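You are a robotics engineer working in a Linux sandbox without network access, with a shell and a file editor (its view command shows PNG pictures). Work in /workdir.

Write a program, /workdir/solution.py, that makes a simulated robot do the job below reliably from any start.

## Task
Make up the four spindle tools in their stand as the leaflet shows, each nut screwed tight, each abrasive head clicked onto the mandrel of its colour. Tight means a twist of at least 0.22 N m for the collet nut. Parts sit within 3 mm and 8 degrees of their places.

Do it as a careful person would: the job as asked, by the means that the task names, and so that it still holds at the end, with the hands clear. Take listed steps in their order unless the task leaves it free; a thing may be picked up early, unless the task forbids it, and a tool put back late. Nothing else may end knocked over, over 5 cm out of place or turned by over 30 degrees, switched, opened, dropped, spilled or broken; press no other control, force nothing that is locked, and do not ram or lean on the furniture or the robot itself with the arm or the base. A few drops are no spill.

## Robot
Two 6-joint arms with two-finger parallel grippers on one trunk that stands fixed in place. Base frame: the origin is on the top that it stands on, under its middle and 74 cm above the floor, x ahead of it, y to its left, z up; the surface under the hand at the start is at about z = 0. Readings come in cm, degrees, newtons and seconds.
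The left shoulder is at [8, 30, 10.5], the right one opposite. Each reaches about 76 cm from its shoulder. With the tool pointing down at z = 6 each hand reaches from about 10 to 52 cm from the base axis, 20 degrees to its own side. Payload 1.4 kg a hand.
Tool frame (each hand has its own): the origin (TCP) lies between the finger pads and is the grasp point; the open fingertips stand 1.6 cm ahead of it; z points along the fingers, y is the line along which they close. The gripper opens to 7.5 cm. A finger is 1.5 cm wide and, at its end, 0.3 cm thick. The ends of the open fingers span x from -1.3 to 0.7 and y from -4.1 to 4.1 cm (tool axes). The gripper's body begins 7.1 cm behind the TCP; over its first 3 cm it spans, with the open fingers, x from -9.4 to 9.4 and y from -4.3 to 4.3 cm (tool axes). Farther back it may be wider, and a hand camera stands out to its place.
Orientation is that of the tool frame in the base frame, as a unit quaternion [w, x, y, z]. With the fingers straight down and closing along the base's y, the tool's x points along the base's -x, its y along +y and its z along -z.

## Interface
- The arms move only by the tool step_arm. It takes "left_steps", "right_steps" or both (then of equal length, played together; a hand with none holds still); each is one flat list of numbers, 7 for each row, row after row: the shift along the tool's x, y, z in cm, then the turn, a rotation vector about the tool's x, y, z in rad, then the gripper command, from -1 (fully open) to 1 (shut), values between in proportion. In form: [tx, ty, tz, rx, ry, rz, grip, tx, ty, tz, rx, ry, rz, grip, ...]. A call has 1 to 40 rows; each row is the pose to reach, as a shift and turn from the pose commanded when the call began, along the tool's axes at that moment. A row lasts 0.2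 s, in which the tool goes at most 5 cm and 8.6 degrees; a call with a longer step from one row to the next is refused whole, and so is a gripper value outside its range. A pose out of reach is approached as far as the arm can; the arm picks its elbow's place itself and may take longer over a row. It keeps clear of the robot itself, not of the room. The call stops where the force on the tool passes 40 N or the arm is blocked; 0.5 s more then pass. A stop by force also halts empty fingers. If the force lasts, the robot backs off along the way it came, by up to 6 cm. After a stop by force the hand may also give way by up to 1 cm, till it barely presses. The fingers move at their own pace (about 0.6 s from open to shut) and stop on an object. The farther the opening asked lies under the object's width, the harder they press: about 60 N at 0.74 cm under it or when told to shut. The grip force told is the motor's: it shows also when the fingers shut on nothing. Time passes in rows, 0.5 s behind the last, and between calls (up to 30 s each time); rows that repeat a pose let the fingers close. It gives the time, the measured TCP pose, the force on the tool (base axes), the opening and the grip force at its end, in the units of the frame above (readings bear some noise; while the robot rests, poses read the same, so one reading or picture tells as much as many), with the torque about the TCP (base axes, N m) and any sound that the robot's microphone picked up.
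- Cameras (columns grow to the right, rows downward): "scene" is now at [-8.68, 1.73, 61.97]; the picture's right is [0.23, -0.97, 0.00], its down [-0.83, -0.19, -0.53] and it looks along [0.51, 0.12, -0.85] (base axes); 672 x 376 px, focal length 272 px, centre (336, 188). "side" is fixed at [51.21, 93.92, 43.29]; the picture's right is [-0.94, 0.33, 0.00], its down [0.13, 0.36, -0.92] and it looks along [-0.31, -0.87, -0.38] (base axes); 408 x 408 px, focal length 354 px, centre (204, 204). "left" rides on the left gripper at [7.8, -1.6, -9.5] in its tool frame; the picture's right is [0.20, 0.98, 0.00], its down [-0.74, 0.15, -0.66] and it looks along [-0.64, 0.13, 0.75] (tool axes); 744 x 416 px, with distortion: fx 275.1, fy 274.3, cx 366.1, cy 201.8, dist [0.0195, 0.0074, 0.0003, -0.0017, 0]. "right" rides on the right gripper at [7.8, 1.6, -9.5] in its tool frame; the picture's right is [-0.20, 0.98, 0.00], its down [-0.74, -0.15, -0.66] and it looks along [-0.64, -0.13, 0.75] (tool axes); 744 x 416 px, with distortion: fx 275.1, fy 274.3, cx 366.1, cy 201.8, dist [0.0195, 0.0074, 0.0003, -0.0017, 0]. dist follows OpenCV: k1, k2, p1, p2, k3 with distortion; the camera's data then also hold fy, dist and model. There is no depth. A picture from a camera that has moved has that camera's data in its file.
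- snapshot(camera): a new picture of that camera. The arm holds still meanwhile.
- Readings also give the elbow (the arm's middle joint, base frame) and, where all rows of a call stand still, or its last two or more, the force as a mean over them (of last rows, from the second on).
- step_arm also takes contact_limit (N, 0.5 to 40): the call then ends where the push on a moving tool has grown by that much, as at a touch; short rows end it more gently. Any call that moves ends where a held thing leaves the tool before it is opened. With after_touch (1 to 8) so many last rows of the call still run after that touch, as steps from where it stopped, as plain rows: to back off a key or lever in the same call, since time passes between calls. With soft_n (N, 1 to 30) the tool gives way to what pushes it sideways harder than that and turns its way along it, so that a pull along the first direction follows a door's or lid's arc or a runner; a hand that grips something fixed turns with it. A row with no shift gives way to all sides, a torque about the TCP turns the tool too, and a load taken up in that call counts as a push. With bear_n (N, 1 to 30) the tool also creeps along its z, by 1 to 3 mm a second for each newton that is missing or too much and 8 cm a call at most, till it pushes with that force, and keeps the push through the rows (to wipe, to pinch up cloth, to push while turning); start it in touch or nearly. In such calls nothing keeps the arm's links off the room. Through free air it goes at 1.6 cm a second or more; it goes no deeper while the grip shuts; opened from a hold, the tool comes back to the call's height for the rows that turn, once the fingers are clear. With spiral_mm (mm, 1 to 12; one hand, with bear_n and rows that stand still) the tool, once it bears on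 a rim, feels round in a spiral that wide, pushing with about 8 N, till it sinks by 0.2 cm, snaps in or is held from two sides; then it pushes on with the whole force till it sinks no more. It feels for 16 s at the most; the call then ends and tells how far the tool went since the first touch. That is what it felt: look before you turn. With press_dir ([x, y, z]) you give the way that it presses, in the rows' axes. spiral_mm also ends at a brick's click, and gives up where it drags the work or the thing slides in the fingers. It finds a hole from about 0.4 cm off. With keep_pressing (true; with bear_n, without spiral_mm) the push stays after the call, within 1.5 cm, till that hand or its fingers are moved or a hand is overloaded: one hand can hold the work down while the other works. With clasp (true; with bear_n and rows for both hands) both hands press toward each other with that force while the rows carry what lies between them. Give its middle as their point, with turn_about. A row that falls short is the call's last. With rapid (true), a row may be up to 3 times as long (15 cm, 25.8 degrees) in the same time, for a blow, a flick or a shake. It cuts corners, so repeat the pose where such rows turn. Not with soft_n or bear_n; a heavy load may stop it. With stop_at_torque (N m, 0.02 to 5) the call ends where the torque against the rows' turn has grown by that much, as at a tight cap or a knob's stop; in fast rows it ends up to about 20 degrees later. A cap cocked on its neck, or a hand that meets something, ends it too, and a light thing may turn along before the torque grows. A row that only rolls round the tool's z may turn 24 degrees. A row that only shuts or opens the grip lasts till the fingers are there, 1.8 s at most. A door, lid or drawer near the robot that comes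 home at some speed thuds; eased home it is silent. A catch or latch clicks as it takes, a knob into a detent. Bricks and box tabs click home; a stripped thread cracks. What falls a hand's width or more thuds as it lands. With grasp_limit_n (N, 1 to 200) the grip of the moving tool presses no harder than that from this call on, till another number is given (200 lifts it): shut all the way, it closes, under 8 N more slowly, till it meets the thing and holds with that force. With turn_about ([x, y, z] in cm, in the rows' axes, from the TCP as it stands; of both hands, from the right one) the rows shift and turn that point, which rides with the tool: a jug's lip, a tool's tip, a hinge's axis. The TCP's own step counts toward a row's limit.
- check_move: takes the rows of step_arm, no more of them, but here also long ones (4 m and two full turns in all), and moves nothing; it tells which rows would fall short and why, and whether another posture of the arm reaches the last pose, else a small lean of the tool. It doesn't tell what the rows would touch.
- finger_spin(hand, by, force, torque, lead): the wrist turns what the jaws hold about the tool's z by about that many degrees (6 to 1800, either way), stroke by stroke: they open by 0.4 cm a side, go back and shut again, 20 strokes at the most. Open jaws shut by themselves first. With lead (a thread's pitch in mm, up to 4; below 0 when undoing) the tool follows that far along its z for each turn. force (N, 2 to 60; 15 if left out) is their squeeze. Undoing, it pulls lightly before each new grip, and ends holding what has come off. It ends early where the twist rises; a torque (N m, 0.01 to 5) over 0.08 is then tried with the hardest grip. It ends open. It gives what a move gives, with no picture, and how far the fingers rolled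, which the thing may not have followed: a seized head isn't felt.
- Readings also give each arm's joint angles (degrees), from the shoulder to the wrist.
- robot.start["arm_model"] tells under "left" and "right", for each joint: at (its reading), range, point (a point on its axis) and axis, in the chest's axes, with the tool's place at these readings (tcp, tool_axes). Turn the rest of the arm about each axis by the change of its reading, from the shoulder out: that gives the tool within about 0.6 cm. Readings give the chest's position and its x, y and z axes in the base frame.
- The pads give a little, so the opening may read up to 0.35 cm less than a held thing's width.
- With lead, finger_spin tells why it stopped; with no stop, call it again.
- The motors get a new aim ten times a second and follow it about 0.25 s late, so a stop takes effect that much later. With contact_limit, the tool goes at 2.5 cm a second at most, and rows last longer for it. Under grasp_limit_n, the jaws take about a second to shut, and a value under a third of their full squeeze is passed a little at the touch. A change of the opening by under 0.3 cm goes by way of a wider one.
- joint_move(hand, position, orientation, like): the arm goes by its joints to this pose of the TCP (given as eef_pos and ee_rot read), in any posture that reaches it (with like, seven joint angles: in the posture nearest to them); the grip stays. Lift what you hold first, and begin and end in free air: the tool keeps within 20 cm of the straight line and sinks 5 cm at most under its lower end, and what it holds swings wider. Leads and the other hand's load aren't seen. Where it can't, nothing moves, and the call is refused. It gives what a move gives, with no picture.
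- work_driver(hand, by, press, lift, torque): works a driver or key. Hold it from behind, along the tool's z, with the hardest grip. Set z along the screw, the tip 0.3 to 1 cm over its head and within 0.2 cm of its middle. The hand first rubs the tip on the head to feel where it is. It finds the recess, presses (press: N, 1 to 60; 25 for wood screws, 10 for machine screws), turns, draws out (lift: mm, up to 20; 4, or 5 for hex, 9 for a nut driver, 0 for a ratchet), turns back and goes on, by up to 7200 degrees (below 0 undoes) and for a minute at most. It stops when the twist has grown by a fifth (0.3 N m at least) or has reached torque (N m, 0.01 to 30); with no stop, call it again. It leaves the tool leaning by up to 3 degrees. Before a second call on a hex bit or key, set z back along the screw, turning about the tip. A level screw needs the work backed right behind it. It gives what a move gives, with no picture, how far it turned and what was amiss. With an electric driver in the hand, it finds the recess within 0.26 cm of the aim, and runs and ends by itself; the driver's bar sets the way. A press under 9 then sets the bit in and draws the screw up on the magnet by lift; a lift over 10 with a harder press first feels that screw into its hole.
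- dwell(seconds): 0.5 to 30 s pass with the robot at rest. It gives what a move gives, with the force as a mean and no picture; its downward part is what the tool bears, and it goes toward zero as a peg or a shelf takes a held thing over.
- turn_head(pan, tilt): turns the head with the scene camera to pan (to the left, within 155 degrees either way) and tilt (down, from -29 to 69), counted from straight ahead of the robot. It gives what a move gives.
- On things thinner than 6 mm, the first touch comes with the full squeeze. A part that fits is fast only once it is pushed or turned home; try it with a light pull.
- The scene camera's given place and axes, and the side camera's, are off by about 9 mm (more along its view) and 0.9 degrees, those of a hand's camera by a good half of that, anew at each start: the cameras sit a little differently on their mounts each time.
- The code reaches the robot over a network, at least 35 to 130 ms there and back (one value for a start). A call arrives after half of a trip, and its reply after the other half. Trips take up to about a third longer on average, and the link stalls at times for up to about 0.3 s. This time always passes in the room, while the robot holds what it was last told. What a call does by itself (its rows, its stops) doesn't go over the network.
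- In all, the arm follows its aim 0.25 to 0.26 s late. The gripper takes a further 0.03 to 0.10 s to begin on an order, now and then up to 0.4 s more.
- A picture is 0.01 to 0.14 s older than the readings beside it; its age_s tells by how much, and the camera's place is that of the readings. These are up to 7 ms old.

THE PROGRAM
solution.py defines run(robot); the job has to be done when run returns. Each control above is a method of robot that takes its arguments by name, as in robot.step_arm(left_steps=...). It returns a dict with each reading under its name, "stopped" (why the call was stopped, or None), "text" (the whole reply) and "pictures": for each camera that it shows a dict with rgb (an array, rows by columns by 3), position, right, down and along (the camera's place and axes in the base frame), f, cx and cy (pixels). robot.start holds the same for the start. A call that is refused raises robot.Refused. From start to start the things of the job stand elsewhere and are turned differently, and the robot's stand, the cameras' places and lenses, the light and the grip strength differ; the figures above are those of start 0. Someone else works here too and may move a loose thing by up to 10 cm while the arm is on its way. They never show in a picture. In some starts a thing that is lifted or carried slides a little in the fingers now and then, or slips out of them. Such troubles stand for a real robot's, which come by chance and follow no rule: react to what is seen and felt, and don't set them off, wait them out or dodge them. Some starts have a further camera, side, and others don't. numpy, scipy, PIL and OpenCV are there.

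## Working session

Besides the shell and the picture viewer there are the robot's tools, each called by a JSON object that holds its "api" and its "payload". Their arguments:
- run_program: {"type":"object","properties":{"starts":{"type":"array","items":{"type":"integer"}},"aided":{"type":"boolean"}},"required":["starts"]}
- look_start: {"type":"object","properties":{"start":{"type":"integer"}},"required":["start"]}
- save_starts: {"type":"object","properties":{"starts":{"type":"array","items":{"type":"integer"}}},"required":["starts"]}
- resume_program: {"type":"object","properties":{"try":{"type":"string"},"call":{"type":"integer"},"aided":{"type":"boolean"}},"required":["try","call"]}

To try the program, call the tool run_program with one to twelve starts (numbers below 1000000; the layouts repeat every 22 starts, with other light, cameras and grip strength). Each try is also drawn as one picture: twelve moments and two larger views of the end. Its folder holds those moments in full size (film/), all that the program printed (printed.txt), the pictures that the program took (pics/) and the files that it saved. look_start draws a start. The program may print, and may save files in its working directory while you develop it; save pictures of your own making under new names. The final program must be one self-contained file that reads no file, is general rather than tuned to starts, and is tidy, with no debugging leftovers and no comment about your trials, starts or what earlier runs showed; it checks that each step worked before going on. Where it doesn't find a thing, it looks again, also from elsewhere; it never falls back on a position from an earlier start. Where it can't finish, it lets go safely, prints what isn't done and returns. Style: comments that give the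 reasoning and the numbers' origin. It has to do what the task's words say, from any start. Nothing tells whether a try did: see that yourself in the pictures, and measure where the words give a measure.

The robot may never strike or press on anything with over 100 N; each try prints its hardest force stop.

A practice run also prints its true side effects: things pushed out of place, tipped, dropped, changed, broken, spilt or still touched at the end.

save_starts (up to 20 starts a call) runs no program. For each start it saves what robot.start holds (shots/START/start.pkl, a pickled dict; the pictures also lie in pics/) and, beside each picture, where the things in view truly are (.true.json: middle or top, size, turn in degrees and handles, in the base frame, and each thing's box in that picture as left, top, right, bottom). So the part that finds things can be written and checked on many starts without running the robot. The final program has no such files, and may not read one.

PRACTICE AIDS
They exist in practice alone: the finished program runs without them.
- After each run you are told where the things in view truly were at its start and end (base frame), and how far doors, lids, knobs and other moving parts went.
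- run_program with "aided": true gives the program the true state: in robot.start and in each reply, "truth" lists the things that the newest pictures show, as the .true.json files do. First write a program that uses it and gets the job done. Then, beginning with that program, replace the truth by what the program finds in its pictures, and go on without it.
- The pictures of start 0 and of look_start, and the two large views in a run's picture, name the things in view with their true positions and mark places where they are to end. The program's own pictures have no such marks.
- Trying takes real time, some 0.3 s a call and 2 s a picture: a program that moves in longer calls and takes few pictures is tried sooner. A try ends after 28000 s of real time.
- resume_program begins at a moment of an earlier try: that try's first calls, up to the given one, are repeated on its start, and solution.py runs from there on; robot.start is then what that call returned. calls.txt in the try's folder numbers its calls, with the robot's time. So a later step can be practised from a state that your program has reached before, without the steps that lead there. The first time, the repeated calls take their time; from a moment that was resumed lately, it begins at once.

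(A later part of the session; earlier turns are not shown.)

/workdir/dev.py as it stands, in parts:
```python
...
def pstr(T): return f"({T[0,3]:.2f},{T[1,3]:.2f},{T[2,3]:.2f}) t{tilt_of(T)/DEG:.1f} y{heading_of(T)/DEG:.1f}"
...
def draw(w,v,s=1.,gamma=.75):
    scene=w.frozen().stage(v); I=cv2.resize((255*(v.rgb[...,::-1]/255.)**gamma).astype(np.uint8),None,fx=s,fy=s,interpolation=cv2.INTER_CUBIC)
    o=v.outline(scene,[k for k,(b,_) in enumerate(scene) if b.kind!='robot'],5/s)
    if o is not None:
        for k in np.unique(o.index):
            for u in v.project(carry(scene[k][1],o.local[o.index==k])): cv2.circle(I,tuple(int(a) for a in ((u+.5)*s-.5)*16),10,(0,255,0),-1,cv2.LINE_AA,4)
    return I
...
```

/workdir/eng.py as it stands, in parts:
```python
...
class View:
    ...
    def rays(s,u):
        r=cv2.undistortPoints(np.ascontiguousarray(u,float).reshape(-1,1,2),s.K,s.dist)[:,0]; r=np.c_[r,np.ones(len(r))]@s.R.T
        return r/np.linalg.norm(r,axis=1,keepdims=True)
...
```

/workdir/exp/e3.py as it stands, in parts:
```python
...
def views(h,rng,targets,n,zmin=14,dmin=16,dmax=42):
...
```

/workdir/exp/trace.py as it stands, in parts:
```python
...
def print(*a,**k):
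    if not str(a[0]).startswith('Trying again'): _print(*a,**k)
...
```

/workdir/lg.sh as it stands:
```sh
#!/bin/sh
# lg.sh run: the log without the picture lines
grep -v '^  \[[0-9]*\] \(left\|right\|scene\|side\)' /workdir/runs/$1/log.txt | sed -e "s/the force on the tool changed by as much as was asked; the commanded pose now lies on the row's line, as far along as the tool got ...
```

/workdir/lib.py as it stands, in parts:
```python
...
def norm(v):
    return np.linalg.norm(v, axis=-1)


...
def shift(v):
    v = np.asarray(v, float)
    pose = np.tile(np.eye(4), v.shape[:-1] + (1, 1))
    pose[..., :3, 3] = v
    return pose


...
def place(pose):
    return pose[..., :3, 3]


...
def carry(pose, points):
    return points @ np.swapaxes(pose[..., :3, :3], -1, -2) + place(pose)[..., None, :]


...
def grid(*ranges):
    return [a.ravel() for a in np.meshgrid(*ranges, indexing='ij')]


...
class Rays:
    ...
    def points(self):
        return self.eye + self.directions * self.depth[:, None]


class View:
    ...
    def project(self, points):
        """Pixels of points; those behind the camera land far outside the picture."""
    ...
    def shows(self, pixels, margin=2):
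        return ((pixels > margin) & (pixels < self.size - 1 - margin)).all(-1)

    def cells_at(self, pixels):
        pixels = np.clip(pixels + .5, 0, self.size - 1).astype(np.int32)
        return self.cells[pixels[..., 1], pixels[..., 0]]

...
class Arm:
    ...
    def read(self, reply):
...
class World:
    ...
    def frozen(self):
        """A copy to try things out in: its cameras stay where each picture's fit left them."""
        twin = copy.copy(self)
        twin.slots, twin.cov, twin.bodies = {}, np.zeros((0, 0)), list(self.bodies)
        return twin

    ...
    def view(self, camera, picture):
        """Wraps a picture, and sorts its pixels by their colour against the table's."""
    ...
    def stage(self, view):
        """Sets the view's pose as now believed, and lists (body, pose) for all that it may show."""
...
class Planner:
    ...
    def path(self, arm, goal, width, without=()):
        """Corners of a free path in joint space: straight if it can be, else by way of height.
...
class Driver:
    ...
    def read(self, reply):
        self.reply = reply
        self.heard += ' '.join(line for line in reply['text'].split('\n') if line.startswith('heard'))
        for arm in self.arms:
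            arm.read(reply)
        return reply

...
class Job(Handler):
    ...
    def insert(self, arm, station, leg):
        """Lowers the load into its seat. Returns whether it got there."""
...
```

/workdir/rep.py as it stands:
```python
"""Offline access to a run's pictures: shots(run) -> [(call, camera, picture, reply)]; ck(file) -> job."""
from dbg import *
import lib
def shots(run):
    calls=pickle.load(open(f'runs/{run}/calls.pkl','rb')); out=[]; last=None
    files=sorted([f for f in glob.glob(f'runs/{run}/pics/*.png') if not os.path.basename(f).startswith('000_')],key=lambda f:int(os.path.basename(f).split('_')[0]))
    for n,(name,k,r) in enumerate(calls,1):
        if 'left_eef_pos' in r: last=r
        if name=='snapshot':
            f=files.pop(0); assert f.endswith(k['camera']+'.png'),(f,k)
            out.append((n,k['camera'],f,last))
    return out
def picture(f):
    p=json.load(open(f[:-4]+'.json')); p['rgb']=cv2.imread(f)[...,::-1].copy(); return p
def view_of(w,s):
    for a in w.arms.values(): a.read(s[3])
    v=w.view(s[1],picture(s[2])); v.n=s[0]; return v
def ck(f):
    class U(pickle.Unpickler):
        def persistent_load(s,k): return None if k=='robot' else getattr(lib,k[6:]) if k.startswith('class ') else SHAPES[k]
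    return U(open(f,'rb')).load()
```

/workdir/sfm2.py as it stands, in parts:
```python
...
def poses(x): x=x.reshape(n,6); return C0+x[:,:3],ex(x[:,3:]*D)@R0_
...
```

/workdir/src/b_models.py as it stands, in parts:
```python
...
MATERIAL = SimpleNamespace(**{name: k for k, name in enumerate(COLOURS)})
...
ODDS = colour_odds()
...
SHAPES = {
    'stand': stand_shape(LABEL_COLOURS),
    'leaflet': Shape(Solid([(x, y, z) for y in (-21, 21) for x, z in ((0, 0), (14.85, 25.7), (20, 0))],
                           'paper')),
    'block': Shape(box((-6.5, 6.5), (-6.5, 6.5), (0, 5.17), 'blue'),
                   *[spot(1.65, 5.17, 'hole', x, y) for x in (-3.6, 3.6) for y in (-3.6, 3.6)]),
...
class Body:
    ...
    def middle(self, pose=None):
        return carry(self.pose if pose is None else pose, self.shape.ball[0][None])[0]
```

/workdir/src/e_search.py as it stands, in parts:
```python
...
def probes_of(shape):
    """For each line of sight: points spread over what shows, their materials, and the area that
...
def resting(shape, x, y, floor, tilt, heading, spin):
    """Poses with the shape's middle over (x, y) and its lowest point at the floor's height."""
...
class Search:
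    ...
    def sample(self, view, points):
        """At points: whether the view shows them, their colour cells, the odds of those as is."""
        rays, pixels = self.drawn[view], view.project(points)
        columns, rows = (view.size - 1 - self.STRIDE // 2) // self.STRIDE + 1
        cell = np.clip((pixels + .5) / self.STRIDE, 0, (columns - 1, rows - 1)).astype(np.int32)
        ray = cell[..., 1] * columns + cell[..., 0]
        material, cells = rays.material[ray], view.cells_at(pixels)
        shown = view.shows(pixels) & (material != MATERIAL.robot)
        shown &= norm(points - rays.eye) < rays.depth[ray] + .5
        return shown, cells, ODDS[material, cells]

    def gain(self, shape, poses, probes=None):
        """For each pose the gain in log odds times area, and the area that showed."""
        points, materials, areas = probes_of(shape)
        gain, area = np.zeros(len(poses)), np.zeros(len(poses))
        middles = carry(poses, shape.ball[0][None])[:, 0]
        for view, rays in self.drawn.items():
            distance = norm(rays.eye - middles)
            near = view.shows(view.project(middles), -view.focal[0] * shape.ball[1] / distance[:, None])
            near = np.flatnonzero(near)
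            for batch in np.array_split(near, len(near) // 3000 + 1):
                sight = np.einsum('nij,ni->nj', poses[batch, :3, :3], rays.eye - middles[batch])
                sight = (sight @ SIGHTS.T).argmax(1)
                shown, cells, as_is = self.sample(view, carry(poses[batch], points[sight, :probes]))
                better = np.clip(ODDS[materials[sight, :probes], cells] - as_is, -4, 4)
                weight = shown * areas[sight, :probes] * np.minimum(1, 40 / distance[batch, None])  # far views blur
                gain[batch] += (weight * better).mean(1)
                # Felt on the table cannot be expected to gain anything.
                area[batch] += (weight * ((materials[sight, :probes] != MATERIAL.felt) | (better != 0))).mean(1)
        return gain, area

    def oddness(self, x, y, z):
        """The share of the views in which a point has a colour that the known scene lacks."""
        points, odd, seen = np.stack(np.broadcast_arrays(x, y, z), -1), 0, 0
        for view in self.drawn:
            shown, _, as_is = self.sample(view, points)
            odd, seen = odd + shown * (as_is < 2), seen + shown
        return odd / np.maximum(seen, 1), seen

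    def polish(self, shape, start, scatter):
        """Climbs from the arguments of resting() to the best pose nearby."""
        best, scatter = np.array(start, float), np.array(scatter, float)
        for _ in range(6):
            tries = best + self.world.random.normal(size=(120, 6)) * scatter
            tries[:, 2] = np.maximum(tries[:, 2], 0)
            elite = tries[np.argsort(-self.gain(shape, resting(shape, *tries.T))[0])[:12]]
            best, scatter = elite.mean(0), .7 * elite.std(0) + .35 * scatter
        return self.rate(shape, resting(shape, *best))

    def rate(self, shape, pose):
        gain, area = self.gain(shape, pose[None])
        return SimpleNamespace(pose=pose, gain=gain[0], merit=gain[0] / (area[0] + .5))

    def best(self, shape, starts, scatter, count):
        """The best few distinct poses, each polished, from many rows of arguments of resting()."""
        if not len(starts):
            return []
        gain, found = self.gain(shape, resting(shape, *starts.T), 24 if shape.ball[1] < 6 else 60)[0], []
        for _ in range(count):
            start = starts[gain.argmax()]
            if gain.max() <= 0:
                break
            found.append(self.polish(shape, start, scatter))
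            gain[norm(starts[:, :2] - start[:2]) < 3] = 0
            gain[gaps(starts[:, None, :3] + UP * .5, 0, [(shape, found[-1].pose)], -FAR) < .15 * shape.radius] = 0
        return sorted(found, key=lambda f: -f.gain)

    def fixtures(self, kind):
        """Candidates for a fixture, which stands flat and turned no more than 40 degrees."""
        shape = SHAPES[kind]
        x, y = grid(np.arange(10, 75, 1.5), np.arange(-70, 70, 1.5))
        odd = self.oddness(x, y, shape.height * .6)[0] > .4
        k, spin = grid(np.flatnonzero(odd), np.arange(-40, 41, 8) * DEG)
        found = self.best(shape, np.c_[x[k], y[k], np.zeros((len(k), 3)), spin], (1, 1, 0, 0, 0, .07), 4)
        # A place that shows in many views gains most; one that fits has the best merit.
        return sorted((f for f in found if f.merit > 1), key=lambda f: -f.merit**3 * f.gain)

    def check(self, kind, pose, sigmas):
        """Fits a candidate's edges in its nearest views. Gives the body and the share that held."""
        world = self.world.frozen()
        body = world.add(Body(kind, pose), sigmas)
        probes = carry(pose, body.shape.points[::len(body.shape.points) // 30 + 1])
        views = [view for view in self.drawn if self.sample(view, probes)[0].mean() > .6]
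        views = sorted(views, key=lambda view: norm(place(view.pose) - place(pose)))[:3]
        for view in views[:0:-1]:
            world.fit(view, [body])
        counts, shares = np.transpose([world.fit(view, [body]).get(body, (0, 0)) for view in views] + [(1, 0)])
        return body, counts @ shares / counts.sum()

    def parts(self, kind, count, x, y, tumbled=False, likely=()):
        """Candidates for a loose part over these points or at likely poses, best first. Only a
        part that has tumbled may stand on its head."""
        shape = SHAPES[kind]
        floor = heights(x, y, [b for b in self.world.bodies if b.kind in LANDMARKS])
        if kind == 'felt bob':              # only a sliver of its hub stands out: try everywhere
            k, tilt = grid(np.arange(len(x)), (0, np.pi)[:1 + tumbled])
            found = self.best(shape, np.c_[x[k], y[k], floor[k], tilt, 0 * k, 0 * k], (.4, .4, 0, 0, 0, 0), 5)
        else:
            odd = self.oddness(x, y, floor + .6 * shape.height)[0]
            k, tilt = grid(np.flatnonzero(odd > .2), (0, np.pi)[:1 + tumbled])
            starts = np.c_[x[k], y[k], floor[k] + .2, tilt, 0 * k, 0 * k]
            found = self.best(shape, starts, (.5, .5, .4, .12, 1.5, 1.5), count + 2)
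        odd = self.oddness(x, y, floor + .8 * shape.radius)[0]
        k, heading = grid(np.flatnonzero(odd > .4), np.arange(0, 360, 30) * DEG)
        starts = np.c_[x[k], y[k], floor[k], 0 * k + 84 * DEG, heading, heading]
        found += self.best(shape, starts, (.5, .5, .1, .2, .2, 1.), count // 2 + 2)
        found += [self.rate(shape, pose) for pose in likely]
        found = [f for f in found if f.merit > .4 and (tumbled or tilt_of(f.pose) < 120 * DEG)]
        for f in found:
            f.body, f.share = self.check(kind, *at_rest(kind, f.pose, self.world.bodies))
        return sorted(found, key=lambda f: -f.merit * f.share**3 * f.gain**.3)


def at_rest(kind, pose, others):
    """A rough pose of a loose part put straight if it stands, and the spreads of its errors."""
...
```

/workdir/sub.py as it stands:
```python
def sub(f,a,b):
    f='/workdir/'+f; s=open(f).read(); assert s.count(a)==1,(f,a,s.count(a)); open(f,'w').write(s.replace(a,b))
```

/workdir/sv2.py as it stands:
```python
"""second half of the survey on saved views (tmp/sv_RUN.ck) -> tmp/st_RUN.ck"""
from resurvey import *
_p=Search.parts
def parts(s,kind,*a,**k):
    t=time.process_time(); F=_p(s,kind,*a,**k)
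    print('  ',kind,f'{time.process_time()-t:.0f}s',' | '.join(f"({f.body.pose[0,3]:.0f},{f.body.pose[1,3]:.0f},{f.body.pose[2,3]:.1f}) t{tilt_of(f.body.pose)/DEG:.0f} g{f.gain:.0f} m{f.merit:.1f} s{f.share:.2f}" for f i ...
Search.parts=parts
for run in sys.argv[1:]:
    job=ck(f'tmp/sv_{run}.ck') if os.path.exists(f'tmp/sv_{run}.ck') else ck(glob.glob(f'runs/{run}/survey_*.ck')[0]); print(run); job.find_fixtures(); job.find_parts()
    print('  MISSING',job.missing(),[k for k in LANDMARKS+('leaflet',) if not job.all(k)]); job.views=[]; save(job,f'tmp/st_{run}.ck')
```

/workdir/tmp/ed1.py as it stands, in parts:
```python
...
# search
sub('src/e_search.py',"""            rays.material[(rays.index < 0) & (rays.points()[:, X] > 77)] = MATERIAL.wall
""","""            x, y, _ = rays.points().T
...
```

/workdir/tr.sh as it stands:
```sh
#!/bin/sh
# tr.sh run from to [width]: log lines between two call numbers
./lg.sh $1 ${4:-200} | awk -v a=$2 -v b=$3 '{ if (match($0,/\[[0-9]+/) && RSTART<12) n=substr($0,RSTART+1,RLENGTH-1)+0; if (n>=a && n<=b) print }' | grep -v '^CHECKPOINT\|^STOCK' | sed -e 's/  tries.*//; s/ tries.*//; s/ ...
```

View /workdir/tmp/at.png

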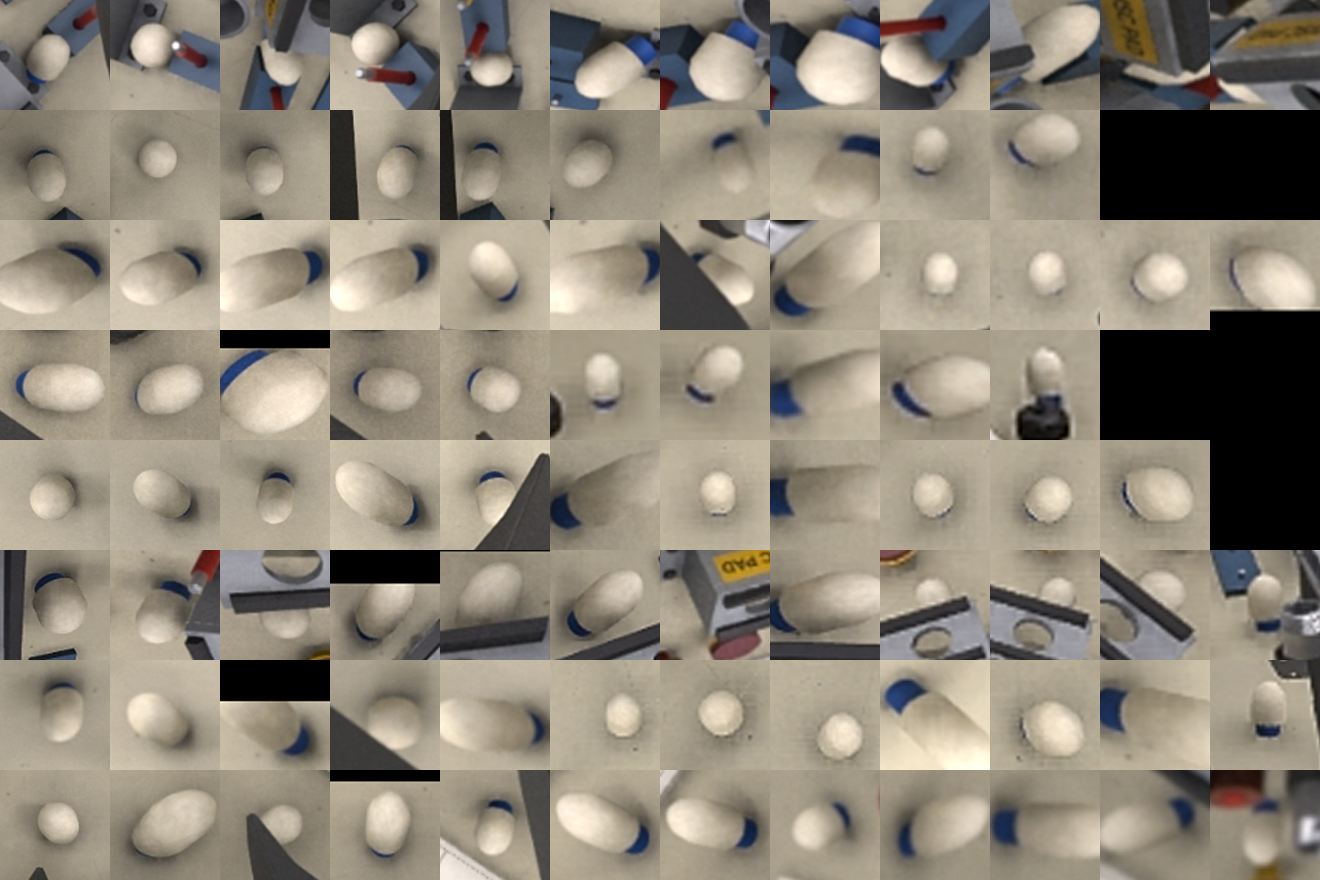

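```bash
cd /workdir && export OMP_NUM_THREADS=1 && python - <<'EOF'
from sub import *
sub('src/e_search.py','''        """At points: whether the view shows them, their colour cells, the odds of those as is."""''','''        """At points: whether the view shows them, their colour cells, and the material known there."""''')
sub('src/e_search.py','''        material, cells = rays.material[ray], view.cells_at(pixels)
        shown = view.shows(pixels) & (material != MATERIAL.robot)
        shown &= norm(points - rays.eye) < rays.depth[ray] + .5
        return shown, cells, ODDS[material, cells]''','''        shown = view.shows(pixels) & (rays.material[ray] != MATERIAL.robot)
        shown &= norm(points - rays.eye) < rays.depth[ray] + .5
        return shown, view.cells_at(pixels), rays.material[ray]''')
sub('src/e_search.py','''                shown, cells, as_is = self.sample(view, carry(poses[batch], points[sight, :probes]))
                better = np.clip(ODDS[materials[sight, :probes], cells] - as_is, -4, 4)
                weight = shown * areas[sight, :probes] * np.minimum(1, 40 / distance[batch, None])  # far views blur
                gain[batch] += (weight * better).mean(1)
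                # Felt on the table cannot be expected to gain anything.
                area[batch] += (weight * ((materials[sight, :probes] != MATERIAL.felt) | (better != 0))).mean(1)''','''                shown, cells, known = self.sample(view, carry(poses[batch], points[sight, :probes]))
                material = materials[sight, :probes]
                shown &= (material != MATERIAL.felt) | (known == MATERIAL.blue)     # else it does not stand out
                weight = shown * areas[sight, :probes] * np.minimum(1, 40 / distance[batch, None])  # far views blur
                gain[batch] += (weight * np.clip(ODDS[material, cells] - ODDS[known, cells], -4, 4)).mean(1)
                area[batch] += weight.mean(1)''')
sub('src/e_search.py','''            shown, _, as_is = self.sample(view, points)
            odd, seen = odd + shown * (as_is < 2), seen + shown
        return odd / np.maximum(seen, 1), seen''','''            shown, cells, known = self.sample(view, points)
            odd, seen = odd + shown * (ODDS[known, cells] < 2), seen + shown
        return odd / np.maximum(seen, 1)''')
s=open('src/e_search.py').read()
s=s.replace("shape.height * .6)[0] > .4","shape.height * .6) > .4").replace("floor + .6 * shape.height)[0]","floor + .6 * shape.height)").replace("floor + .8 * shape.radius)[0]","floor + .8 * shape.radius)")
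open('src/e_search.py','w').write(s)
sub('src/e_search.py','''        """Climbs from the arguments of resting() to the best pose nearby."""
        best, scatter = np.array(start, float), np.array(scatter, float)
        for _ in range(6):
            tries = best + self.world.random.normal(size=(120, 6)) * scatter
            tries[:, 2] = np.maximum(tries[:, 2], 0)
            elite = tries[np.argsort(-self.gain(shape, resting(shape, *tries.T))[0])[:12]]
            best, scatter = elite.mean(0), .7 * elite.std(0) + .35 * scatter
        return self.rate(shape, resting(shape, *best))''','''        """Climbs from the arguments of resting() to the best pose nearby."""
        best, scatter = np.array(start, float), np.array(scatter, float)
        for count in (300, 200, 120, 120, 120, 120, 120, 120):
            tries = best + self.world.random.normal(size=(count, 6)) * scatter
            tries[:, 2] = np.maximum(tries[:, 2], 0)
            elite = tries[np.argsort(-self.gain(shape, resting(shape, *tries.T))[0])[:12]]
            best, scatter = elite.mean(0), .7 * elite.std(0) + .35 * scatter
        return self.rate(shape, resting(shape, *best))''')
sub('src/e_search.py','''            found.append(self.polish(shape, start, scatter))
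''','''            found.append(self.polish(shape, start, scatter))
            if 0 < start[3] < np.pi:        # it lies, and may do so end for end
                found.append(self.polish(shape, start + (0, 0, 0, 0, np.pi, 0), scatter))
''')
sub('src/e_search.py','''        for view in views[:0:-1]:''','''        for view in views[::-1]:''')
EOF
./build.sh; sed -i 's/F\[:NEEDED\[kind\]+1\])); return F/F[:NEEDED[kind]+1])) if kind in os.environ.get("K",kind) else 0; return F/' sv2.py; export K="chuck felt bob"
(python sv2.py 023_start0 023_start1 023_start2 023_start3 > tmp/a.txt 2>&1 &  python sv2.py 023_start4 023_start5 023_start8 023_start10 > tmp/b.txt 2>&1; wait); cat tmp/a.txt tmp/b.txt
```

```text
023_start0
   chuck 5s (40,19,-0.0) t0 g653 m3.3 s0.90 | (28,28,0.0) t0 g785 m2.9 s0.86 | (24,38,2.3) t90 g712 m3.0 s0.78 | (28,28,0.0) t0 g783 m2.9 s0.72 | (15,50,-0.0) t0 g360 m2.9 s0.69
   felt bob 2s (40,0,-0.0) t0 g16 m2.6 s0.85
  MISSING {} []
023_start1
   chuck 5s (45,-20,0.0) t0 g717 m2.4 s0.86 | (22,-22,-0.0) t0 g801 m2.4 s0.78 | (51,4,0.0) t0 g719 m2.8 s0.64 | (38,21,-0.0) t0 g582 m2.5 s0.58 | (55,2,0.4) t30 g427 m2.3 s0.31
   felt bob 2s (47,-39,-0.0) t0 g27 m2.2 s0.63 | (43,-2,1.1) t70 g0 m0.5 s0.00
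  MISSING {} []
023_start2
   chuck 5s (26,-17,0.0) t0 g746 m2.5 s0.79 | (39,-9,0.0) t0 g603 m3.0 s0.74 | (26,-17,0.0) t0 g781 m2.6 s0.74 | (57,30,-0.0) t0 g528 m2.5 s0.76 | (21,-3,0.0) t0 g502 m2.3 s0.68
   felt bob 3s (31,-24,1.0) t55 g165 m2.7 s0.50 | (32,-26,0.0) t0 g109 m2.8 s0.43
  MISSING {'felt bob': 1} []
023_start3
   chuck 5s (23,36,2.2) t90 g570 m2.9 s0.89 | (24,23,-0.0) t0 g623 m2.6 s0.88 | (23,36,2.2) t90 g525 m2.9 s0.85 | (13,42,-0.0) t0 g384 m2.5 s0.87 | (13,42,-0.0) t0 g351 m2.5 s0.86
   felt bob 2s (42,45,1.9) t96 g1 m0.6 s0.04 | (19,36,1.4) t78 g4 m1.6 s0.02
  MISSING {'felt bob': 1} []
023_start4
   chuck 5s (44,22,-0.0) t0 g643 m2.6 s0.94 | (33,43,0.3) t31 g566 m2.2 s0.89 | (52,33,0.0) t0 g546 m1.9 s0.90 | (31,66,-0.0) t0 g365 m2.3 s0.80 | (36,36,4.1) t101 g524 m2.1 s0.45
   felt bob 3s (19,-13,-0.0) t0 g12 m1.7 s0.79 | (38,37,-0.0) t0 g1 m0.9 s0.06
  MISSING {} []
023_start5
   chuck 5s (30,23,1.0) t79 g1077 m3.4 s0.80 | (30,23,1.0) t79 g921 m2.9 s0.78 | (40,-11,-0.0) t0 g678 m2.7 s0.82 | (21,-14,0.0) t0 g502 m2.3 s0.84 | (21,-14,0.0) t0 g557 m2.5 s0.74
   felt bob 2s (15,-20,-0.0) t0 g18 m1.8 s0.66 | (42,14,1.0) t53 g1 m0.5 s0.10
  MISSING {} []
023_start8
   chuck 5s (44,56,-0.0) t0 g715 m3.1 s0.85 | (24,22,0.0) t0 g842 m2.8 s0.84 | (13,55,-0.0) t0 g316 m3.1 s0.89 | (24,22,0.0) t0 g899 m2.9 s0.81 | (39,24,0.0) t0 g671 m3.1 s0.77
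   felt bob 2s (54,-21,-0.0) t0 g17 m2.0 s0.76 | (44,44,0.0) t0 g0 m0.5 s0.00
  MISSING {} []
023_start10
   chuck 4s (26,22,0.0) t0 g749 m2.5 s0.84 | (27,54,0.0) t0 g497 m2.5 s0.79 | (42,10,-0.0) t0 g592 m2.7 s0.72 | (48,19,-0.0) t0 g463 m2.0 s0.74 | (27,57,0.8) t26 g393 m2.6 s0.40
   felt bob 2s (14,-8,0.0) t0 g13 m2.3 s0.71 | (42,44,1.3) t79 g1 m0.7 s0.08
  MISSING {} []
```

```bash
cd /workdir && export OMP_NUM_THREADS=1 && cat > tmp/d.py <<'EOF'
import sys; sys.path.insert(0,'/workdir')
from resurvey import *
out=[]
for run,p in (('023_start3',(27,-31.5)),('023_start2',(32,-26.5))):
    job=ck(f'tmp/sv_{run}.ck'); st=ck(f'tmp/st_{run}.ck'); st.views=job.views
    for v in st.views:
        v.postures={st.world.arms[a.name]:x for a,x in v.postures.items()}
    st.world.bodies=[b for b in st.world.bodies if b.kind!='felt bob']
    for v in st.views: st.world.stage(v)
    S=Search(st.world,[v for v in st.views if v.fitted]); sh=SHAPES['felt bob']
    x,y=grid(p[0]+np.arange(-2,2.1,.5),p[1]+np.arange(-2,2.1,.5)); g,a=S.gain(sh,shift(np.c_[x,y,0*x])); print(g.reshape(9,9).round(0)); k=g.argmax()
    b,share=S.check('felt bob',*at_rest('felt bob',shift((x[k],y[k],0)),[])); print(pstr(b.pose),share,a[k]); st.world.bodies.append(b)
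    row=[]
    for v in sorted(S.drawn,key=lambda v:norm(place(v.pose)-place(b.pose))):
        u=v.project(b.middle()[None])
        if not v.shows(u,25)[0]: continue
        I=draw(st.world.frozen(),v,3); c=(u[0]*3).astype(int); I=cv2.copyMakeBorder(I,120,120,120,120,0); row.append(I[c[1]:c[1]+240,c[0]:c[0]+240])
    out.append(np.hstack(row[:5]))
cv2.imwrite('tmp/at.png',np.vstack(out))
EOF
python tmp/d.py
```

```text
[[-19. -19. -19. -27. -27. -27. -27. -27. -27.]
 [-19. -19. -19. -25. -25. -27. -27. -27. -27.]
 [-19. -19. -19. -24. -24. -24. -24. -23. -24.]
 [-19. -18. -16. -21. -19. -21. -23. -21. -24.]
 [-19. -18. -15. -17. -14. -15. -18. -19. -21.]
 [-16. -15. -12.  -9.  -4.  -9. -15. -19. -20.]
 [-14. -13.  -7.   4.   6.  -8. -15. -20. -22.]
 [-12. -11.  -5.   4.  -2. -11. -18. -23. -24.]
 [-13. -11.  -8.  -7. -11. -16. -20. -26. -27.]]
(28.22,-31.61,0.00) t0.0 y-0.0 0.7777777777777778 7.074948864925486
[[-191. -140. -105.  -63.  -43.  -30.  -18.  -15.  -21.]
 [-190. -144.  -97.  -53.  -24.  -10.   -7.  -11.  -16.]
 [-166. -122.  -68.  -22.   -0.   11.   12.   13.   -1.]
 [-108.  -87.  -44.   -6.   38.   52.   41.   23.    2.]
 [ -93.  -62.  -10.   32.   77.   72.   62.   28.    6.]
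 [ -60.  -40.   11.   66.   91.   68.   57.   26.    5.]
 [ -28.   -7.   16.   56.   71.   60.   43.   21.    7.]
 [ -21.   -4.   31.   41.   47.   41.   25.   11.    1.]
 [ -20.   -1.   12.   27.   21.   16.    4.    5.   -2.]]
(32.50,-26.37,0.00) t0.0 y0.0 0.5507246376811594 32.36962174979712
```

View /workdir/tmp/at.png

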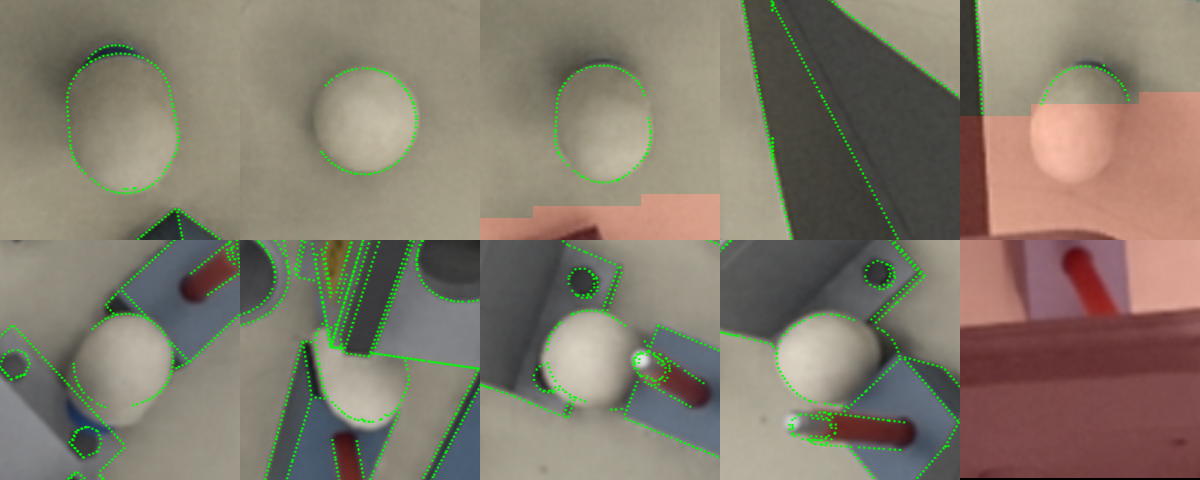

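```bash
cd /workdir && export OMP_NUM_THREADS=1 && python - <<'EOF'
from sub import *
sub('src/e_search.py','''    def gain(self, shape, poses, probes=None):
        """For each pose the gain in log odds times area, and the area that showed."""
        points, materials, areas = probes_of(shape)
''','''    def gain(self, shape, poses, rough=False):
        """For each pose the gain in log odds times area, and the area that showed. Rough poses
        get fewer probes, and are forgiven for those that miss."""
        points, materials, areas = probes_of(shape)
        probes, worst = (points.shape[1] // 3, -1) if rough else (None, -4)
''')
sub('src/e_search.py',"np.clip(ODDS[material, cells] - ODDS[known, cells], -4, 4)","np.clip(ODDS[material, cells] - ODDS[known, cells], worst, 4)")
sub('src/e_search.py',"self.gain(shape, resting(shape, *starts.T), 24 if shape.ball[1] < 6 else 60)[0], []","self.gain(shape, resting(shape, *starts.T), rough=True)[0], []")
EOF
./build.sh; export K="chuck felt bob"
(python sv2.py 023_start0 023_start1 023_start2 023_start3 > tmp/a.txt 2>&1 &  python sv2.py 023_start4 023_start5 023_start8 023_start10 > tmp/b.txt 2>&1; wait); cat tmp/a.txt tmp/b.txt
```

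```text
023_start0
   chuck 5s (28,28,0.0) t0 g851 m3.1 s0.93 | (40,19,-0.0) t0 g663 m3.3 s0.91 | (24,38,2.4) t90 g624 m2.8 s0.81 | (24,38,2.5) t91 g620 m2.6 s0.81 | (28,28,0.0) t0 g786 m2.9 s0.74
   felt bob 2s (40,0,-0.0) t0 g16 m2.6 s0.86 | (40,1,0.1) t7 g15 m1.8 s0.70
  MISSING {} []
023_start1
   chuck 5s (22,-22,-0.0) t0 g844 m2.7 s0.90 | (22,-22,-0.0) t0 g881 m2.7 s0.89 | (45,-20,0.0) t0 g729 m2.5 s0.87 | (22,-22,-0.0) t0 g867 m2.6 s0.75 | (51,4,0.0) t0 g724 m2.9 s0.65
   felt bob 2s (47,-39,-0.0) t0 g28 m2.3 s0.63 | (42,-3,1.7) t89 g1 m0.7 s0.00
  MISSING {} []
023_start2
   chuck 4s (26,-17,0.0) t0 g799 m2.6 s0.84 | (57,30,-0.0) t0 g566 m2.7 s0.86 | (57,30,-0.0) t0 g524 m2.7 s0.87 | (26,-17,0.0) t0 g734 m2.5 s0.84 | (39,-9,0.0) t0 g577 m2.9 s0.79
   felt bob 3s (32,-25,0.7) t37 g171 m3.2 s0.88 | (32,-26,-0.0) t0 g68 m3.2 s0.55
  MISSING {} []
023_start3
   chuck 5s (23,36,2.2) t90 g536 m2.9 s0.86 | (24,23,-0.0) t0 g625 m2.6 s0.88 | (43,22,0.0) t0 g640 m2.5 s0.86 | (23,36,2.1) t90 g512 m2.7 s0.83 | (13,42,-0.0) t0 g384 m2.5 s0.87
   felt bob 3s (28,-32,-0.0) t0 g7 m1.0 s0.84 | (19,36,1.5) t82 g2 m1.1 s0.00
  MISSING {} []
023_start4
   chuck 5s (44,22,-0.0) t0 g625 m2.5 s0.93 | (31,66,-0.0) t0 g365 m2.4 s0.90 | (52,33,0.0) t0 g494 m1.8 s0.83 | (33,42,0.1) t28 g578 m2.2 s0.63 | (32,44,0.9) t44 g679 m2.4 s0.53
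   felt bob 3s (19,-13,-0.0) t0 g14 m1.9 s0.78 | (38,37,-0.0) t0 g1 m1.0 s0.04
  MISSING {} []
023_start5
   chuck 5s (30,23,0.9) t79 g1075 m3.4 s0.81 | (40,-11,-0.0) t0 g684 m2.7 s0.84 | (30,23,0.7) t77 g703 m2.3 s0.81 | (21,-14,0.0) t0 g567 m2.6 s0.75 | (21,-14,0.0) t0 g502 m2.3 s0.75
   felt bob 2s (15,-20,-0.0) t0 g18 m1.8 s0.65
  MISSING {} []
023_start8
   chuck 5s (24,22,0.0) t0 g842 m2.8 s0.91 | (39,24,0.0) t0 g664 m3.1 s0.89 | (24,22,0.0) t0 g866 m2.9 s0.81 | (13,55,-0.0) t0 g328 m3.0 s0.88 | (24,22,0.0) t0 g841 m2.7 s0.81
   felt bob 2s (54,-21,-0.0) t0 g17 m2.0 s0.75 | (42,48,2.1) t97 g1 m0.5 s0.00
  MISSING {} []
023_start10
   chuck 5s (26,22,-0.0) t0 g813 m2.6 s0.98 | (26,22,-0.0) t0 g764 m2.5 s0.84 | (26,22,0.0) t0 g713 m2.4 s0.84 | (27,54,0.0) t0 g500 m2.5 s0.85 | (42,10,0.0) t0 g600 m2.6 s0.73
   felt bob 2s (14,-8,0.0) t0 g13 m2.3 s0.73 | (43,40,1.4) t83 g1 m0.9 s0.00
  MISSING {} []
```

```bash
cd /workdir && for s in 1 2 4 5 8 10; do echo "== $s"; grep TROUBLE runs/023_start$s/log.txt | sed 's/TROUBLE //' | cut -c1-70 | awk '{k=$0; sub(/^\[[0-9]*\] /,"",k); if (k!=p) print; p=k}' | head -22; done
```

```text
== 1
[175] the collet is not where it was
[198] no collet was found within reach
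[254] the fingers did not shut on the nut
== 2
[144] the chuck slipped out of the fingers
[204] the fingers did not shut on the collet
[207] no free path for the right arm
[218] the fingers did not shut on the collet
[760] the felt bob is not where it was
[788] the felt bob has swung too far in the fingers
[788] no free path for the right arm
== 4
[122] the chuck is not where it was
[219] the collet is not where it was
[302] the router bit is not in its place
== 5
[171] the chuck slipped out of the fingers
[257] the chuck would not go in
[257] no free path for the right arm
== 8
[259] the collet is not where it was
[794] no free path for the right arm
== 10
[163] the chuck is not where it was
[209] the chuck slipped out of the fingers
[338] no free path for the left arm
[363] the collet is not where it was
[365] no free path for the left arm
[395] the fingers did not shut on the collet
[398] no free path for the left arm
[432] the router bit is not in its place
[582] no router bit was found within reach
```

```bash
cd /workdir && ./tr.sh 023_start2 190 232; echo; ./tr.sh 023_start1 243 262; echo;  ./tr.sh 023_start10 328 410
```

```text
[192 t396] see collet (33.26,2.89,8.82) t0.4 y59.8 share 0.9
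[192 t396] SEATED collet True [ 0.01  0.03 -0.  ] tilt 0.4
[192 t396] leg collet (12.68,21.74,-0.00) t0.0 y-15.6 right lean34 cost 1.9 
[196 t413] see collet (12.65,21.70,-0.00) t0.0 y-15.6 share 0.88
[198 t415] see collet (12.60,21.66,-0.00) t0.0 y-15.6 share 0.93
  [199] step_arm {} None ["right hand out of reach, approached as far as the arm can: row 1 (row 1: the arm would meet the robot's body; short by 0.9 cm and 0.0 degrees)"]
  [200] step_arm {} None ["right hand out of reach, approached as far as the arm can: row 1 (row 1: the arm would meet the robot's body; short by 1.1 cm and 0.0 degrees)"]
  [201] step_arm {} None ["right hand out of reach, approached as far as the arm can: row 1 (row 1: the arm would meet the robot's body; short by 1.2 cm and 0.0 degrees)"]
  [202] step_arm {} None ["right hand out of reach, approached as far as the arm can: row 1 (row 1: the arm would meet the robot's body; short by 1.2 cm and 0.0 degrees)"]
TROUBLE [204] the fingers did not shut on the collet
[205 t422] leg collet (12.60,21.66,-0.00) t0.0 y-15.6 right lean46 cost 2.4 
[207 t427] see collet (12.65,21.66,-0.00) t0.0 y-15.6 share 0.8
TROUBLE [207] no free path for the right arm
[207 t427] leg collet (12.65,21.66,-0.00) t0.0 y-15.6 left lean20 cost 3.6 
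[210 t445] see collet (12.71,21.72,-0.00) t0.1 y-15.6 share 0.92
  [211] step_arm {} None ["left hand out of reach, approached as far as the arm can: row 3 (row 3: the arm would meet the robot's body; short by 1.1 cm and 3.0 degrees)"]
[212 t447] see collet (12.72,21.75,-0.00) t0.1 y-15.6 share 0.91
  [213] step_arm {} None ["left hand out of reach, approached as far as the arm can: row 3 (row 3: the arm would meet the robot's body; short by 0.9 cm and 1.0 degrees)"]
  [214] step_arm {} None ["left hand out of reach, approached as far as the arm can: row 1 (row 1: the arm would meet the robot's body; short by 1.1 cm and 1.0 degrees)"]
  [215] step_arm {} None ["left hand out of reach, approached as far as the arm can: row 1 (row 1: the arm would meet the robot's body; short by 1.1 cm and 1.0 degrees)"]
  [216] step_arm {} None ["left hand out of reach, approached as far as the arm can: row 1 (row 1: the arm would meet the robot's body; short by 1.1 cm and 1.0 degrees)"]
TROUBLE [218] the fingers did not shut on the collet
  [219] step_arm {} None ["left hand out of reach, approached as far as the arm can: row 1 (row 1: the arm would meet the robot's body; short by 0.6 cm and 2.0 degrees)"]
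[219 t454] leg collet (12.72,21.75,-0.00) t0.1 y-15.6 left lean20 cost 3.6 
[221 t463] see collet (12.69,21.70,-0.00) t0.1 y-15.6 share 0.93
  [222] step_arm {} None ["left hand out of reach, approached as far as the arm can: row 5 (row 5: the arm would meet the robot's body; short by 0.9 cm and 3.0 degrees)"]
[223 t465] see collet (12.66,21.70,-0.00) t0.1 y-15.6 share 0.91
[226 t469] took (-1.00,0.00,3.72) t159.8 y-148.5 w2.28 F[2.7, -1.6, 0.2] T[0.08, 0.0, 0.01]
[228 t470] see collet H (-1.00,-0.00,3.65) t160.4 y-148.6 share 0.98 -> (12.74,21.73,3.14) t0.5 y-15.7
[231 t484] see collet H (-0.98,-0.00,3.62) t160.5 y-148.7 share 0.96 -> (33.19,-4.21,11.86) t0.8 y160.7

[244 t505] see yellow mandrel (33.16,-38.20,7.66) t0.2 y10.2 share 0.94
[244 t505] SEATED yellow mandrel True [-0.02 -0.01  0.02] tilt 0.2
[244 t505] leg nut (13.95,-38.88,-0.00) t0.0 y-101.4 right lean16 cost 2.5 
[246 t509] see nut (13.92,-39.03,-0.00) t0.0 y-101.4 share 0.95
  [247] step_arm {} None ["right hand out of reach, approached as far as the arm can: row 3 (row 3: the arm would meet the robot's body; short by 2.3 cm and 4.0 degrees)"]
[248 t511] see nut (13.88,-39.01,-0.00) t0.0 y-101.4 share 0.93
  [249] step_arm {} None ["right hand out of reach, approached as far as the arm can: row 2 (row 2: the arm would meet the robot's body; short by 0.8 cm and 1.0 degrees)"]
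  [250] step_arm {} None ["right hand out of reach, approached as far as the arm can: row 1 (row 1: the arm would meet the robot's body; short by 1.0 cm and 1.0 degrees)"]
  [251] step_arm {} None ["right hand out of reach, approached as far as the arm can: row 1 (row 1: the arm would meet the robot's body; short by 1.1 cm and 1.0 degrees)"]
  [252] step_arm {} None ["right hand out of reach, approached as far as the arm can: row 1 (row 1: the arm would meet the robot's body; short by 1.0 cm and 1.0 degrees)"]
TROUBLE [254] the fingers did not shut on the nut
  [255] step_arm {} None ["right hand out of reach, approached as far as the arm can: row 1 (row 1: the arm would meet the robot's body; short by 0.9 cm and 2.0 degrees)"]
[255 t519] leg nut (13.88,-39.01,-0.00) t0.0 y-101.4 right lean16 cost 2.6 
[257 t525] see nut (13.88,-39.05,-0.00) t0.0 y-101.4 share 0.75
  [258] step_arm {} None ["right hand out of reach, approached as far as the arm can: row 3 (row 3: the arm would meet the robot's body; short by 3.9 cm and 7.0 degrees)"]
[259 t526] see nut (13.86,-39.00,-0.00) t0.0 y-101.4 share 0.82
  [260] step_arm {} None ["right hand out of reach, approached as far as the arm can: row 3 (row 3: the arm would meet the robot's body; short by 0.9 cm and 1.0 degrees)"]
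  [261] step_arm {} None ["right hand out of reach, approached as far as the arm can: row 1 (row 1: the arm would meet the robot's body; short by 1.2 cm and 1.0 degrees)"]
  [262] step_arm {} None ["right hand out of reach, approached as far as the arm can: row 1 (row 1: the arm would meet the robot's body; short by 1.1 cm and 1.0 degrees)"]

[330 t698] see collet H (1.23,0.00,3.51) t151.5 y157.4 share 0.97 -> (33.02,15.97,11.61) t0.6 y-19.5
[332 t700] see collet H (1.24,0.00,3.50) t151.5 y157.4 share 0.93 -> (33.11,15.90,11.69) t0.2 y-19.5
[333 t702] INSERT collet True (32.99,15.84,9.20) t0.1 y-19.6 seat (33.15,15.88,8.82) t0.0 y0.0 w2.25 F[2.2, 0.4, 5.6] T[0.07, 0.12, -0.06]
[336 t705] see collet (33.11,15.86,8.81) t0.0 y-19.6 share 0.93
[336 t705] SEATED collet True [-0.03 -0.02 -0.02] tilt 0.0
[336 t705] leg collet (13.04,34.20,-0.01) t0.0 y-43.9 left lean20 cost 3.9 
[338 t711] see collet (13.04,34.20,-0.01) t0.0 y-43.9 share None
TROUBLE [338] no free path for the left arm
[338 t711] leg collet (13.04,34.20,-0.01) t0.0 y-43.9 left lean20 cost 7.8 
[338 t711] leg collet (38.72,23.37,0.00) t0.0 y-45.3 left lean10 cost 2.6 
[340 t716] see collet (38.72,23.37,0.00) t0.0 y-45.3 share None
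[342 t717] see collet (38.72,23.37,0.00) t0.0 y-45.3 share None
[347 t723] took (0.32,0.00,3.78) t170.1 y-129.3 w2.22 F[-0.4, 0.2, 0.2] T[-0.01, -0.05, 0.0]
[349 t724] see collet H (0.32,0.00,3.78) t170.1 y-129.3 share None -> (38.87,23.29,2.94) t0.1 y-45.8
[351 t728] see collet H (0.35,0.00,3.70) t169.5 y-129.3 share 0.97 -> (33.02,1.60,12.28) t0.3 y-100.0
[355 t731] see collet H (0.37,0.00,3.68) t169.3 y-129.2 share 0.96 -> (33.07,1.44,11.66) t0.1 y-100.3
[356 t734] INSERT collet True (33.07,1.47,9.16) t0.1 y-100.2 seat (33.11,1.49,8.83) t0.0 y0.0 w2.22 F[5.2, -5.8, 4.7] T[0.12, 0.05, 0.0]
[359 t736] see collet (33.09,1.51,8.86) t0.3 y-100.2 share 0.86
[359 t736] SEATED collet True [-0.02  0.02  0.03] tilt 0.3
[359 t736] leg collet (13.04,34.20,-0.01) t0.0 y-43.9 left lean20 cost 7.8 
[359 t736] leg collet (13.04,34.20,-0.01) t0.0 y-43.9 left lean20 cost 7.8 
[361 t744] see collet (13.07,34.17,-0.01) t0.0 y-43.9 share None
TROUBLE [361] no free path for the left arm
[361 t744] leg collet (13.07,34.17,-0.01) t0.0 y-43.9 left lean14 cost 11.6 
[361 t744] leg collet (13.07,34.17,-0.01) t0.0 y-43.9 left lean14 cost 11.6 
[363 t748] see collet (13.07,34.16,-0.01) t0.0 y-43.9 share 0.49
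[363 t748] LOSE collet (13.07,34.16,-0.01) t0.0 y-43.9
  search collet 0s (13,34,-0.0) t0 g8 m2.3 s0.87 | (11,34,1.4) t91 g13 m2.6 s0.65 | (25,42,0.9) t74 g4 m0.6 s0.25 | (13,35,0.0) t0 g15 m3.8 s0.00
[363 t748] stock taken; missing {}
TROUBLE [363] the collet is not where it was
[363 t748] leg collet (13.05,34.19,0.00) t0.0 y-43.9 left lean20 cost 15.6 
[363 t748] leg collet (13.05,34.19,0.00) t0.0 y-43.9 left lean20 cost 15.6 
[365 t756] see collet (13.06,34.15,-0.00) t0.0 y-43.9 share 0.88
TROUBLE [365] no free path for the left arm
[365 t756] leg collet (13.06,34.15,-0.00) t0.0 y-43.9 left lean14 cost 19.7 
[365 t756] leg collet (13.06,34.15,-0.00) t0.0 y-43.9 left lean14 cost 19.7 
[367 t765] see collet (13.05,34.15,-0.00) t0.0 y-43.9 share None
TROUBLE [367] no free path for the left arm
[367 t765] leg collet (13.05,34.15,-0.00) t0.0 y-43.9 left lean20 cost 23.5 
[367 t765] leg collet (13.05,34.15,-0.00) t0.0 y-43.9 left lean20 cost 23.5 
[369 t773] see collet (13.05,34.12,-0.00) t0.0 y-43.9 share 0.92
TROUBLE [369] no free path for the left arm
[369 t773] leg collet (13.05,34.12,-0.00) t0.0 y-43.9 left lean20 cost 27.6 
[369 t773] leg collet (13.05,34.12,-0.00) t0.0 y-43.9 left lean20 cost 27.6 
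[371 t781] see collet (13.04,34.17,0.00) t0.0 y-43.9 share 0.81
TROUBLE [371] no free path for the left arm
[371 t781] leg collet (13.04,34.17,0.00) t0.0 y-43.9 left lean14 cost 31.3 
[371 t781] leg collet (13.04,34.17,0.00) t0.0 y-43.9 left lean14 cost 31.3 
[373 t789] see collet (13.03,34.16,0.00) t0.0 y-43.9 share 0.8
TROUBLE [373] no free path for the left arm
[373 t789] leg collet (13.03,34.16,0.00) t0.0 y-43.9 left lean20 cost 35.4 
[373 t789] leg collet (13.03,34.16,0.00) t0.0 y-43.9 left lean20 cost 35.4 
[375 t797] see collet (13.03,34.17,0.00) t0.0 y-43.9 share 0.88
TROUBLE [375] no free path for the left arm
[375 t797] leg collet (13.03,34.17,0.00) t0.0 y-43.9 left lean14 cost 39.2 
[375 t797] leg collet (13.03,34.17,0.00) t0.0 y-43.9 left lean14 cost 39.2 
[377 t805] see collet (12.93,34.23,0.00) t0.0 y-43.9 share None
TROUBLE [377] no free path for the left arm
[377 t805] leg collet (12.93,34.23,0.00) t0.0 y-43.9 left lean14 cost 43.3 
[377 t805] leg collet (12.93,34.23,0.00) t0.0 y-43.9 left lean14 cost 43.3 
[379 t813] see collet (12.94,34.24,0.00) t0.0 y-43.9 share 0.79
TROUBLE [379] no free path for the left arm
[379 t813] leg collet (12.94,34.24,0.00) t0.0 y-43.9 left lean20 cost 47.2 
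[379 t813] leg collet (12.94,34.24,0.00) t0.0 y-43.9 left lean20 cost 47.2 
[381 t822] see collet (13.01,34.12,0.00) t0.0 y-43.9 share 0.92
TROUBLE [381] no free path for the left arm
[381 t822] leg collet (13.01,34.12,0.00) t0.0 y-43.9 left lean20 cost 51.2 
[381 t822] leg collet (13.01,34.12,0.00) t0.0 y-43.9 left lean20 cost 51.2 
[383 t831] see collet (13.02,34.24,0.00) t0.0 y-43.9 share 0.73
TROUBLE [383] no free path for the left arm
[383 t831] leg collet (13.02,34.24,0.00) t0.0 y-43.9 left lean14 cost 54.6 
[383 t831] leg collet (13.02,34.24,0.00) t0.0 y-43.9 left lean14 cost 54.6 
[385 t840] see collet (13.03,34.18,0.00) t0.0 y-43.9 share 0.87
TROUBLE [385] no free path for the left arm
[385 t840] leg collet (13.03,34.18,0.00) t0.0 y-43.9 left lean14 cost 58.8 
[385 t840] leg collet (13.03,34.18,0.00) t0.0 y-43.9 left lean14 cost 58.8 
[387 t848] see collet (12.90,34.55,0.00) t0.0 y-43.9 share 0.59
  [388] step_arm {} None ["left hand out of reach, approached as far as the arm can: row 5 (row 5: the arm would meet the robot's body; short by 1.0 cm and 2.0 degrees)"]
[389 t850] see collet (12.94,34.54,0.00) t0.0 y-43.9 share 0.62
  [390] step_arm {} None ["left hand out of reach, approached as far as the arm can: row 5 (row 5: the arm would meet the robot's body; short by 0.7 cm and 1.0 degrees)"]
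  [391] step_arm {} None ["left hand out of reach, approached as far as the arm can: row 1 (row 1: the arm would meet the robot's body; short by 1.0 cm and 1.0 degrees)"]
  [392] step_arm {} None ["left hand out of reach, approached as far as the arm can: row 1 (row 1: the arm would meet the robot's body; short by 0.8 cm and 1.0 degrees)"]
  [393] step_arm {} None ["left hand out of reach, approached as far as the arm can: row 1 (row 1: the arm would meet the robot's body; short by 0.8 cm and 1.0 degrees)"]
TROUBLE [395] the fingers did not shut on the collet
[396 t857] leg collet (12.94,34.54,0.00) t0.0 y-43.9 left lean20 cost 56.2 
[396 t857] leg collet (12.94,34.54,0.00) t0.0 y-43.9 left lean20 cost 56.2 
[398 t865] see collet (13.06,34.18,0.00) t0.0 y-43.9 share 0.94
TROUBLE [398] no free path for the left arm
[398 t865] leg collet (13.06,34.18,0.00) t0.0 y-43.9 left lean14 cost 66.1 
[398 t865] leg collet (13.06,34.18,0.00) t0.0 y-43.9 left lean14 cost 66.1 
[400 t871] see collet (13.04,34.21,0.00) t0.0 y-43.9 share 0.84
TROUBLE [400] no free path for the left arm
[400 t871] leg collet (13.04,34.21,0.00) t0.0 y-43.9 left lean20 cost 70.0 
[400 t871] leg collet (13.04,34.21,0.00) t0.0 y-43.9 left lean20 cost 70.0 
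[402 t879] see collet (13.06,34.15,0.00) t0.0 y-43.9 share 0.85
TROUBLE [402] no free path for the left arm
[402 t879] leg collet (13.06,34.15,0.00) t0.0 y-43.9 left lean14 cost 74.0 
[402 t879] leg collet (13.06,34.15,0.00) t0.0 y-43.9 left lean14 cost 74.0 
[404 t886] see collet (13.10,34.21,0.00) t0.0 y-43.9 share None
TROUBLE [404] no free path for the left arm
[404 t886] leg collet (13.10,34.21,0.00) t0.0 y-43.9 left lean20 cost 72.5 
[404 t886] leg collet (13.10,34.21,0.00) t0.0 y-43.9 left lean20 cost 72.5 
[406 t895] see collet (13.04,34.14,0.00) t0.0 y-43.9 share 0.9
TROUBLE [406] no free path for the left arm
[406 t895] leg collet (13.04,34.14,0.00) t0.0 y-43.9 left lean20 cost 81.6 
[406 t895] leg collet (13.04,34.14,0.00) t0.0 y-43.9 left lean20 cost 81.6 
[408 t902] see collet (13.04,34.21,0.00) t0.0 y-43.9 share 0.8
TROUBLE [408] no free path for the left arm
[408 t902] leg router bit (32.49,-19.54,0.35) t1.0 y-0.2 left lean40 cost 2.2 
[410 t912] see router bit (32.48,-19.42,0.34) t0.4 y-0.2 share 0.9
```

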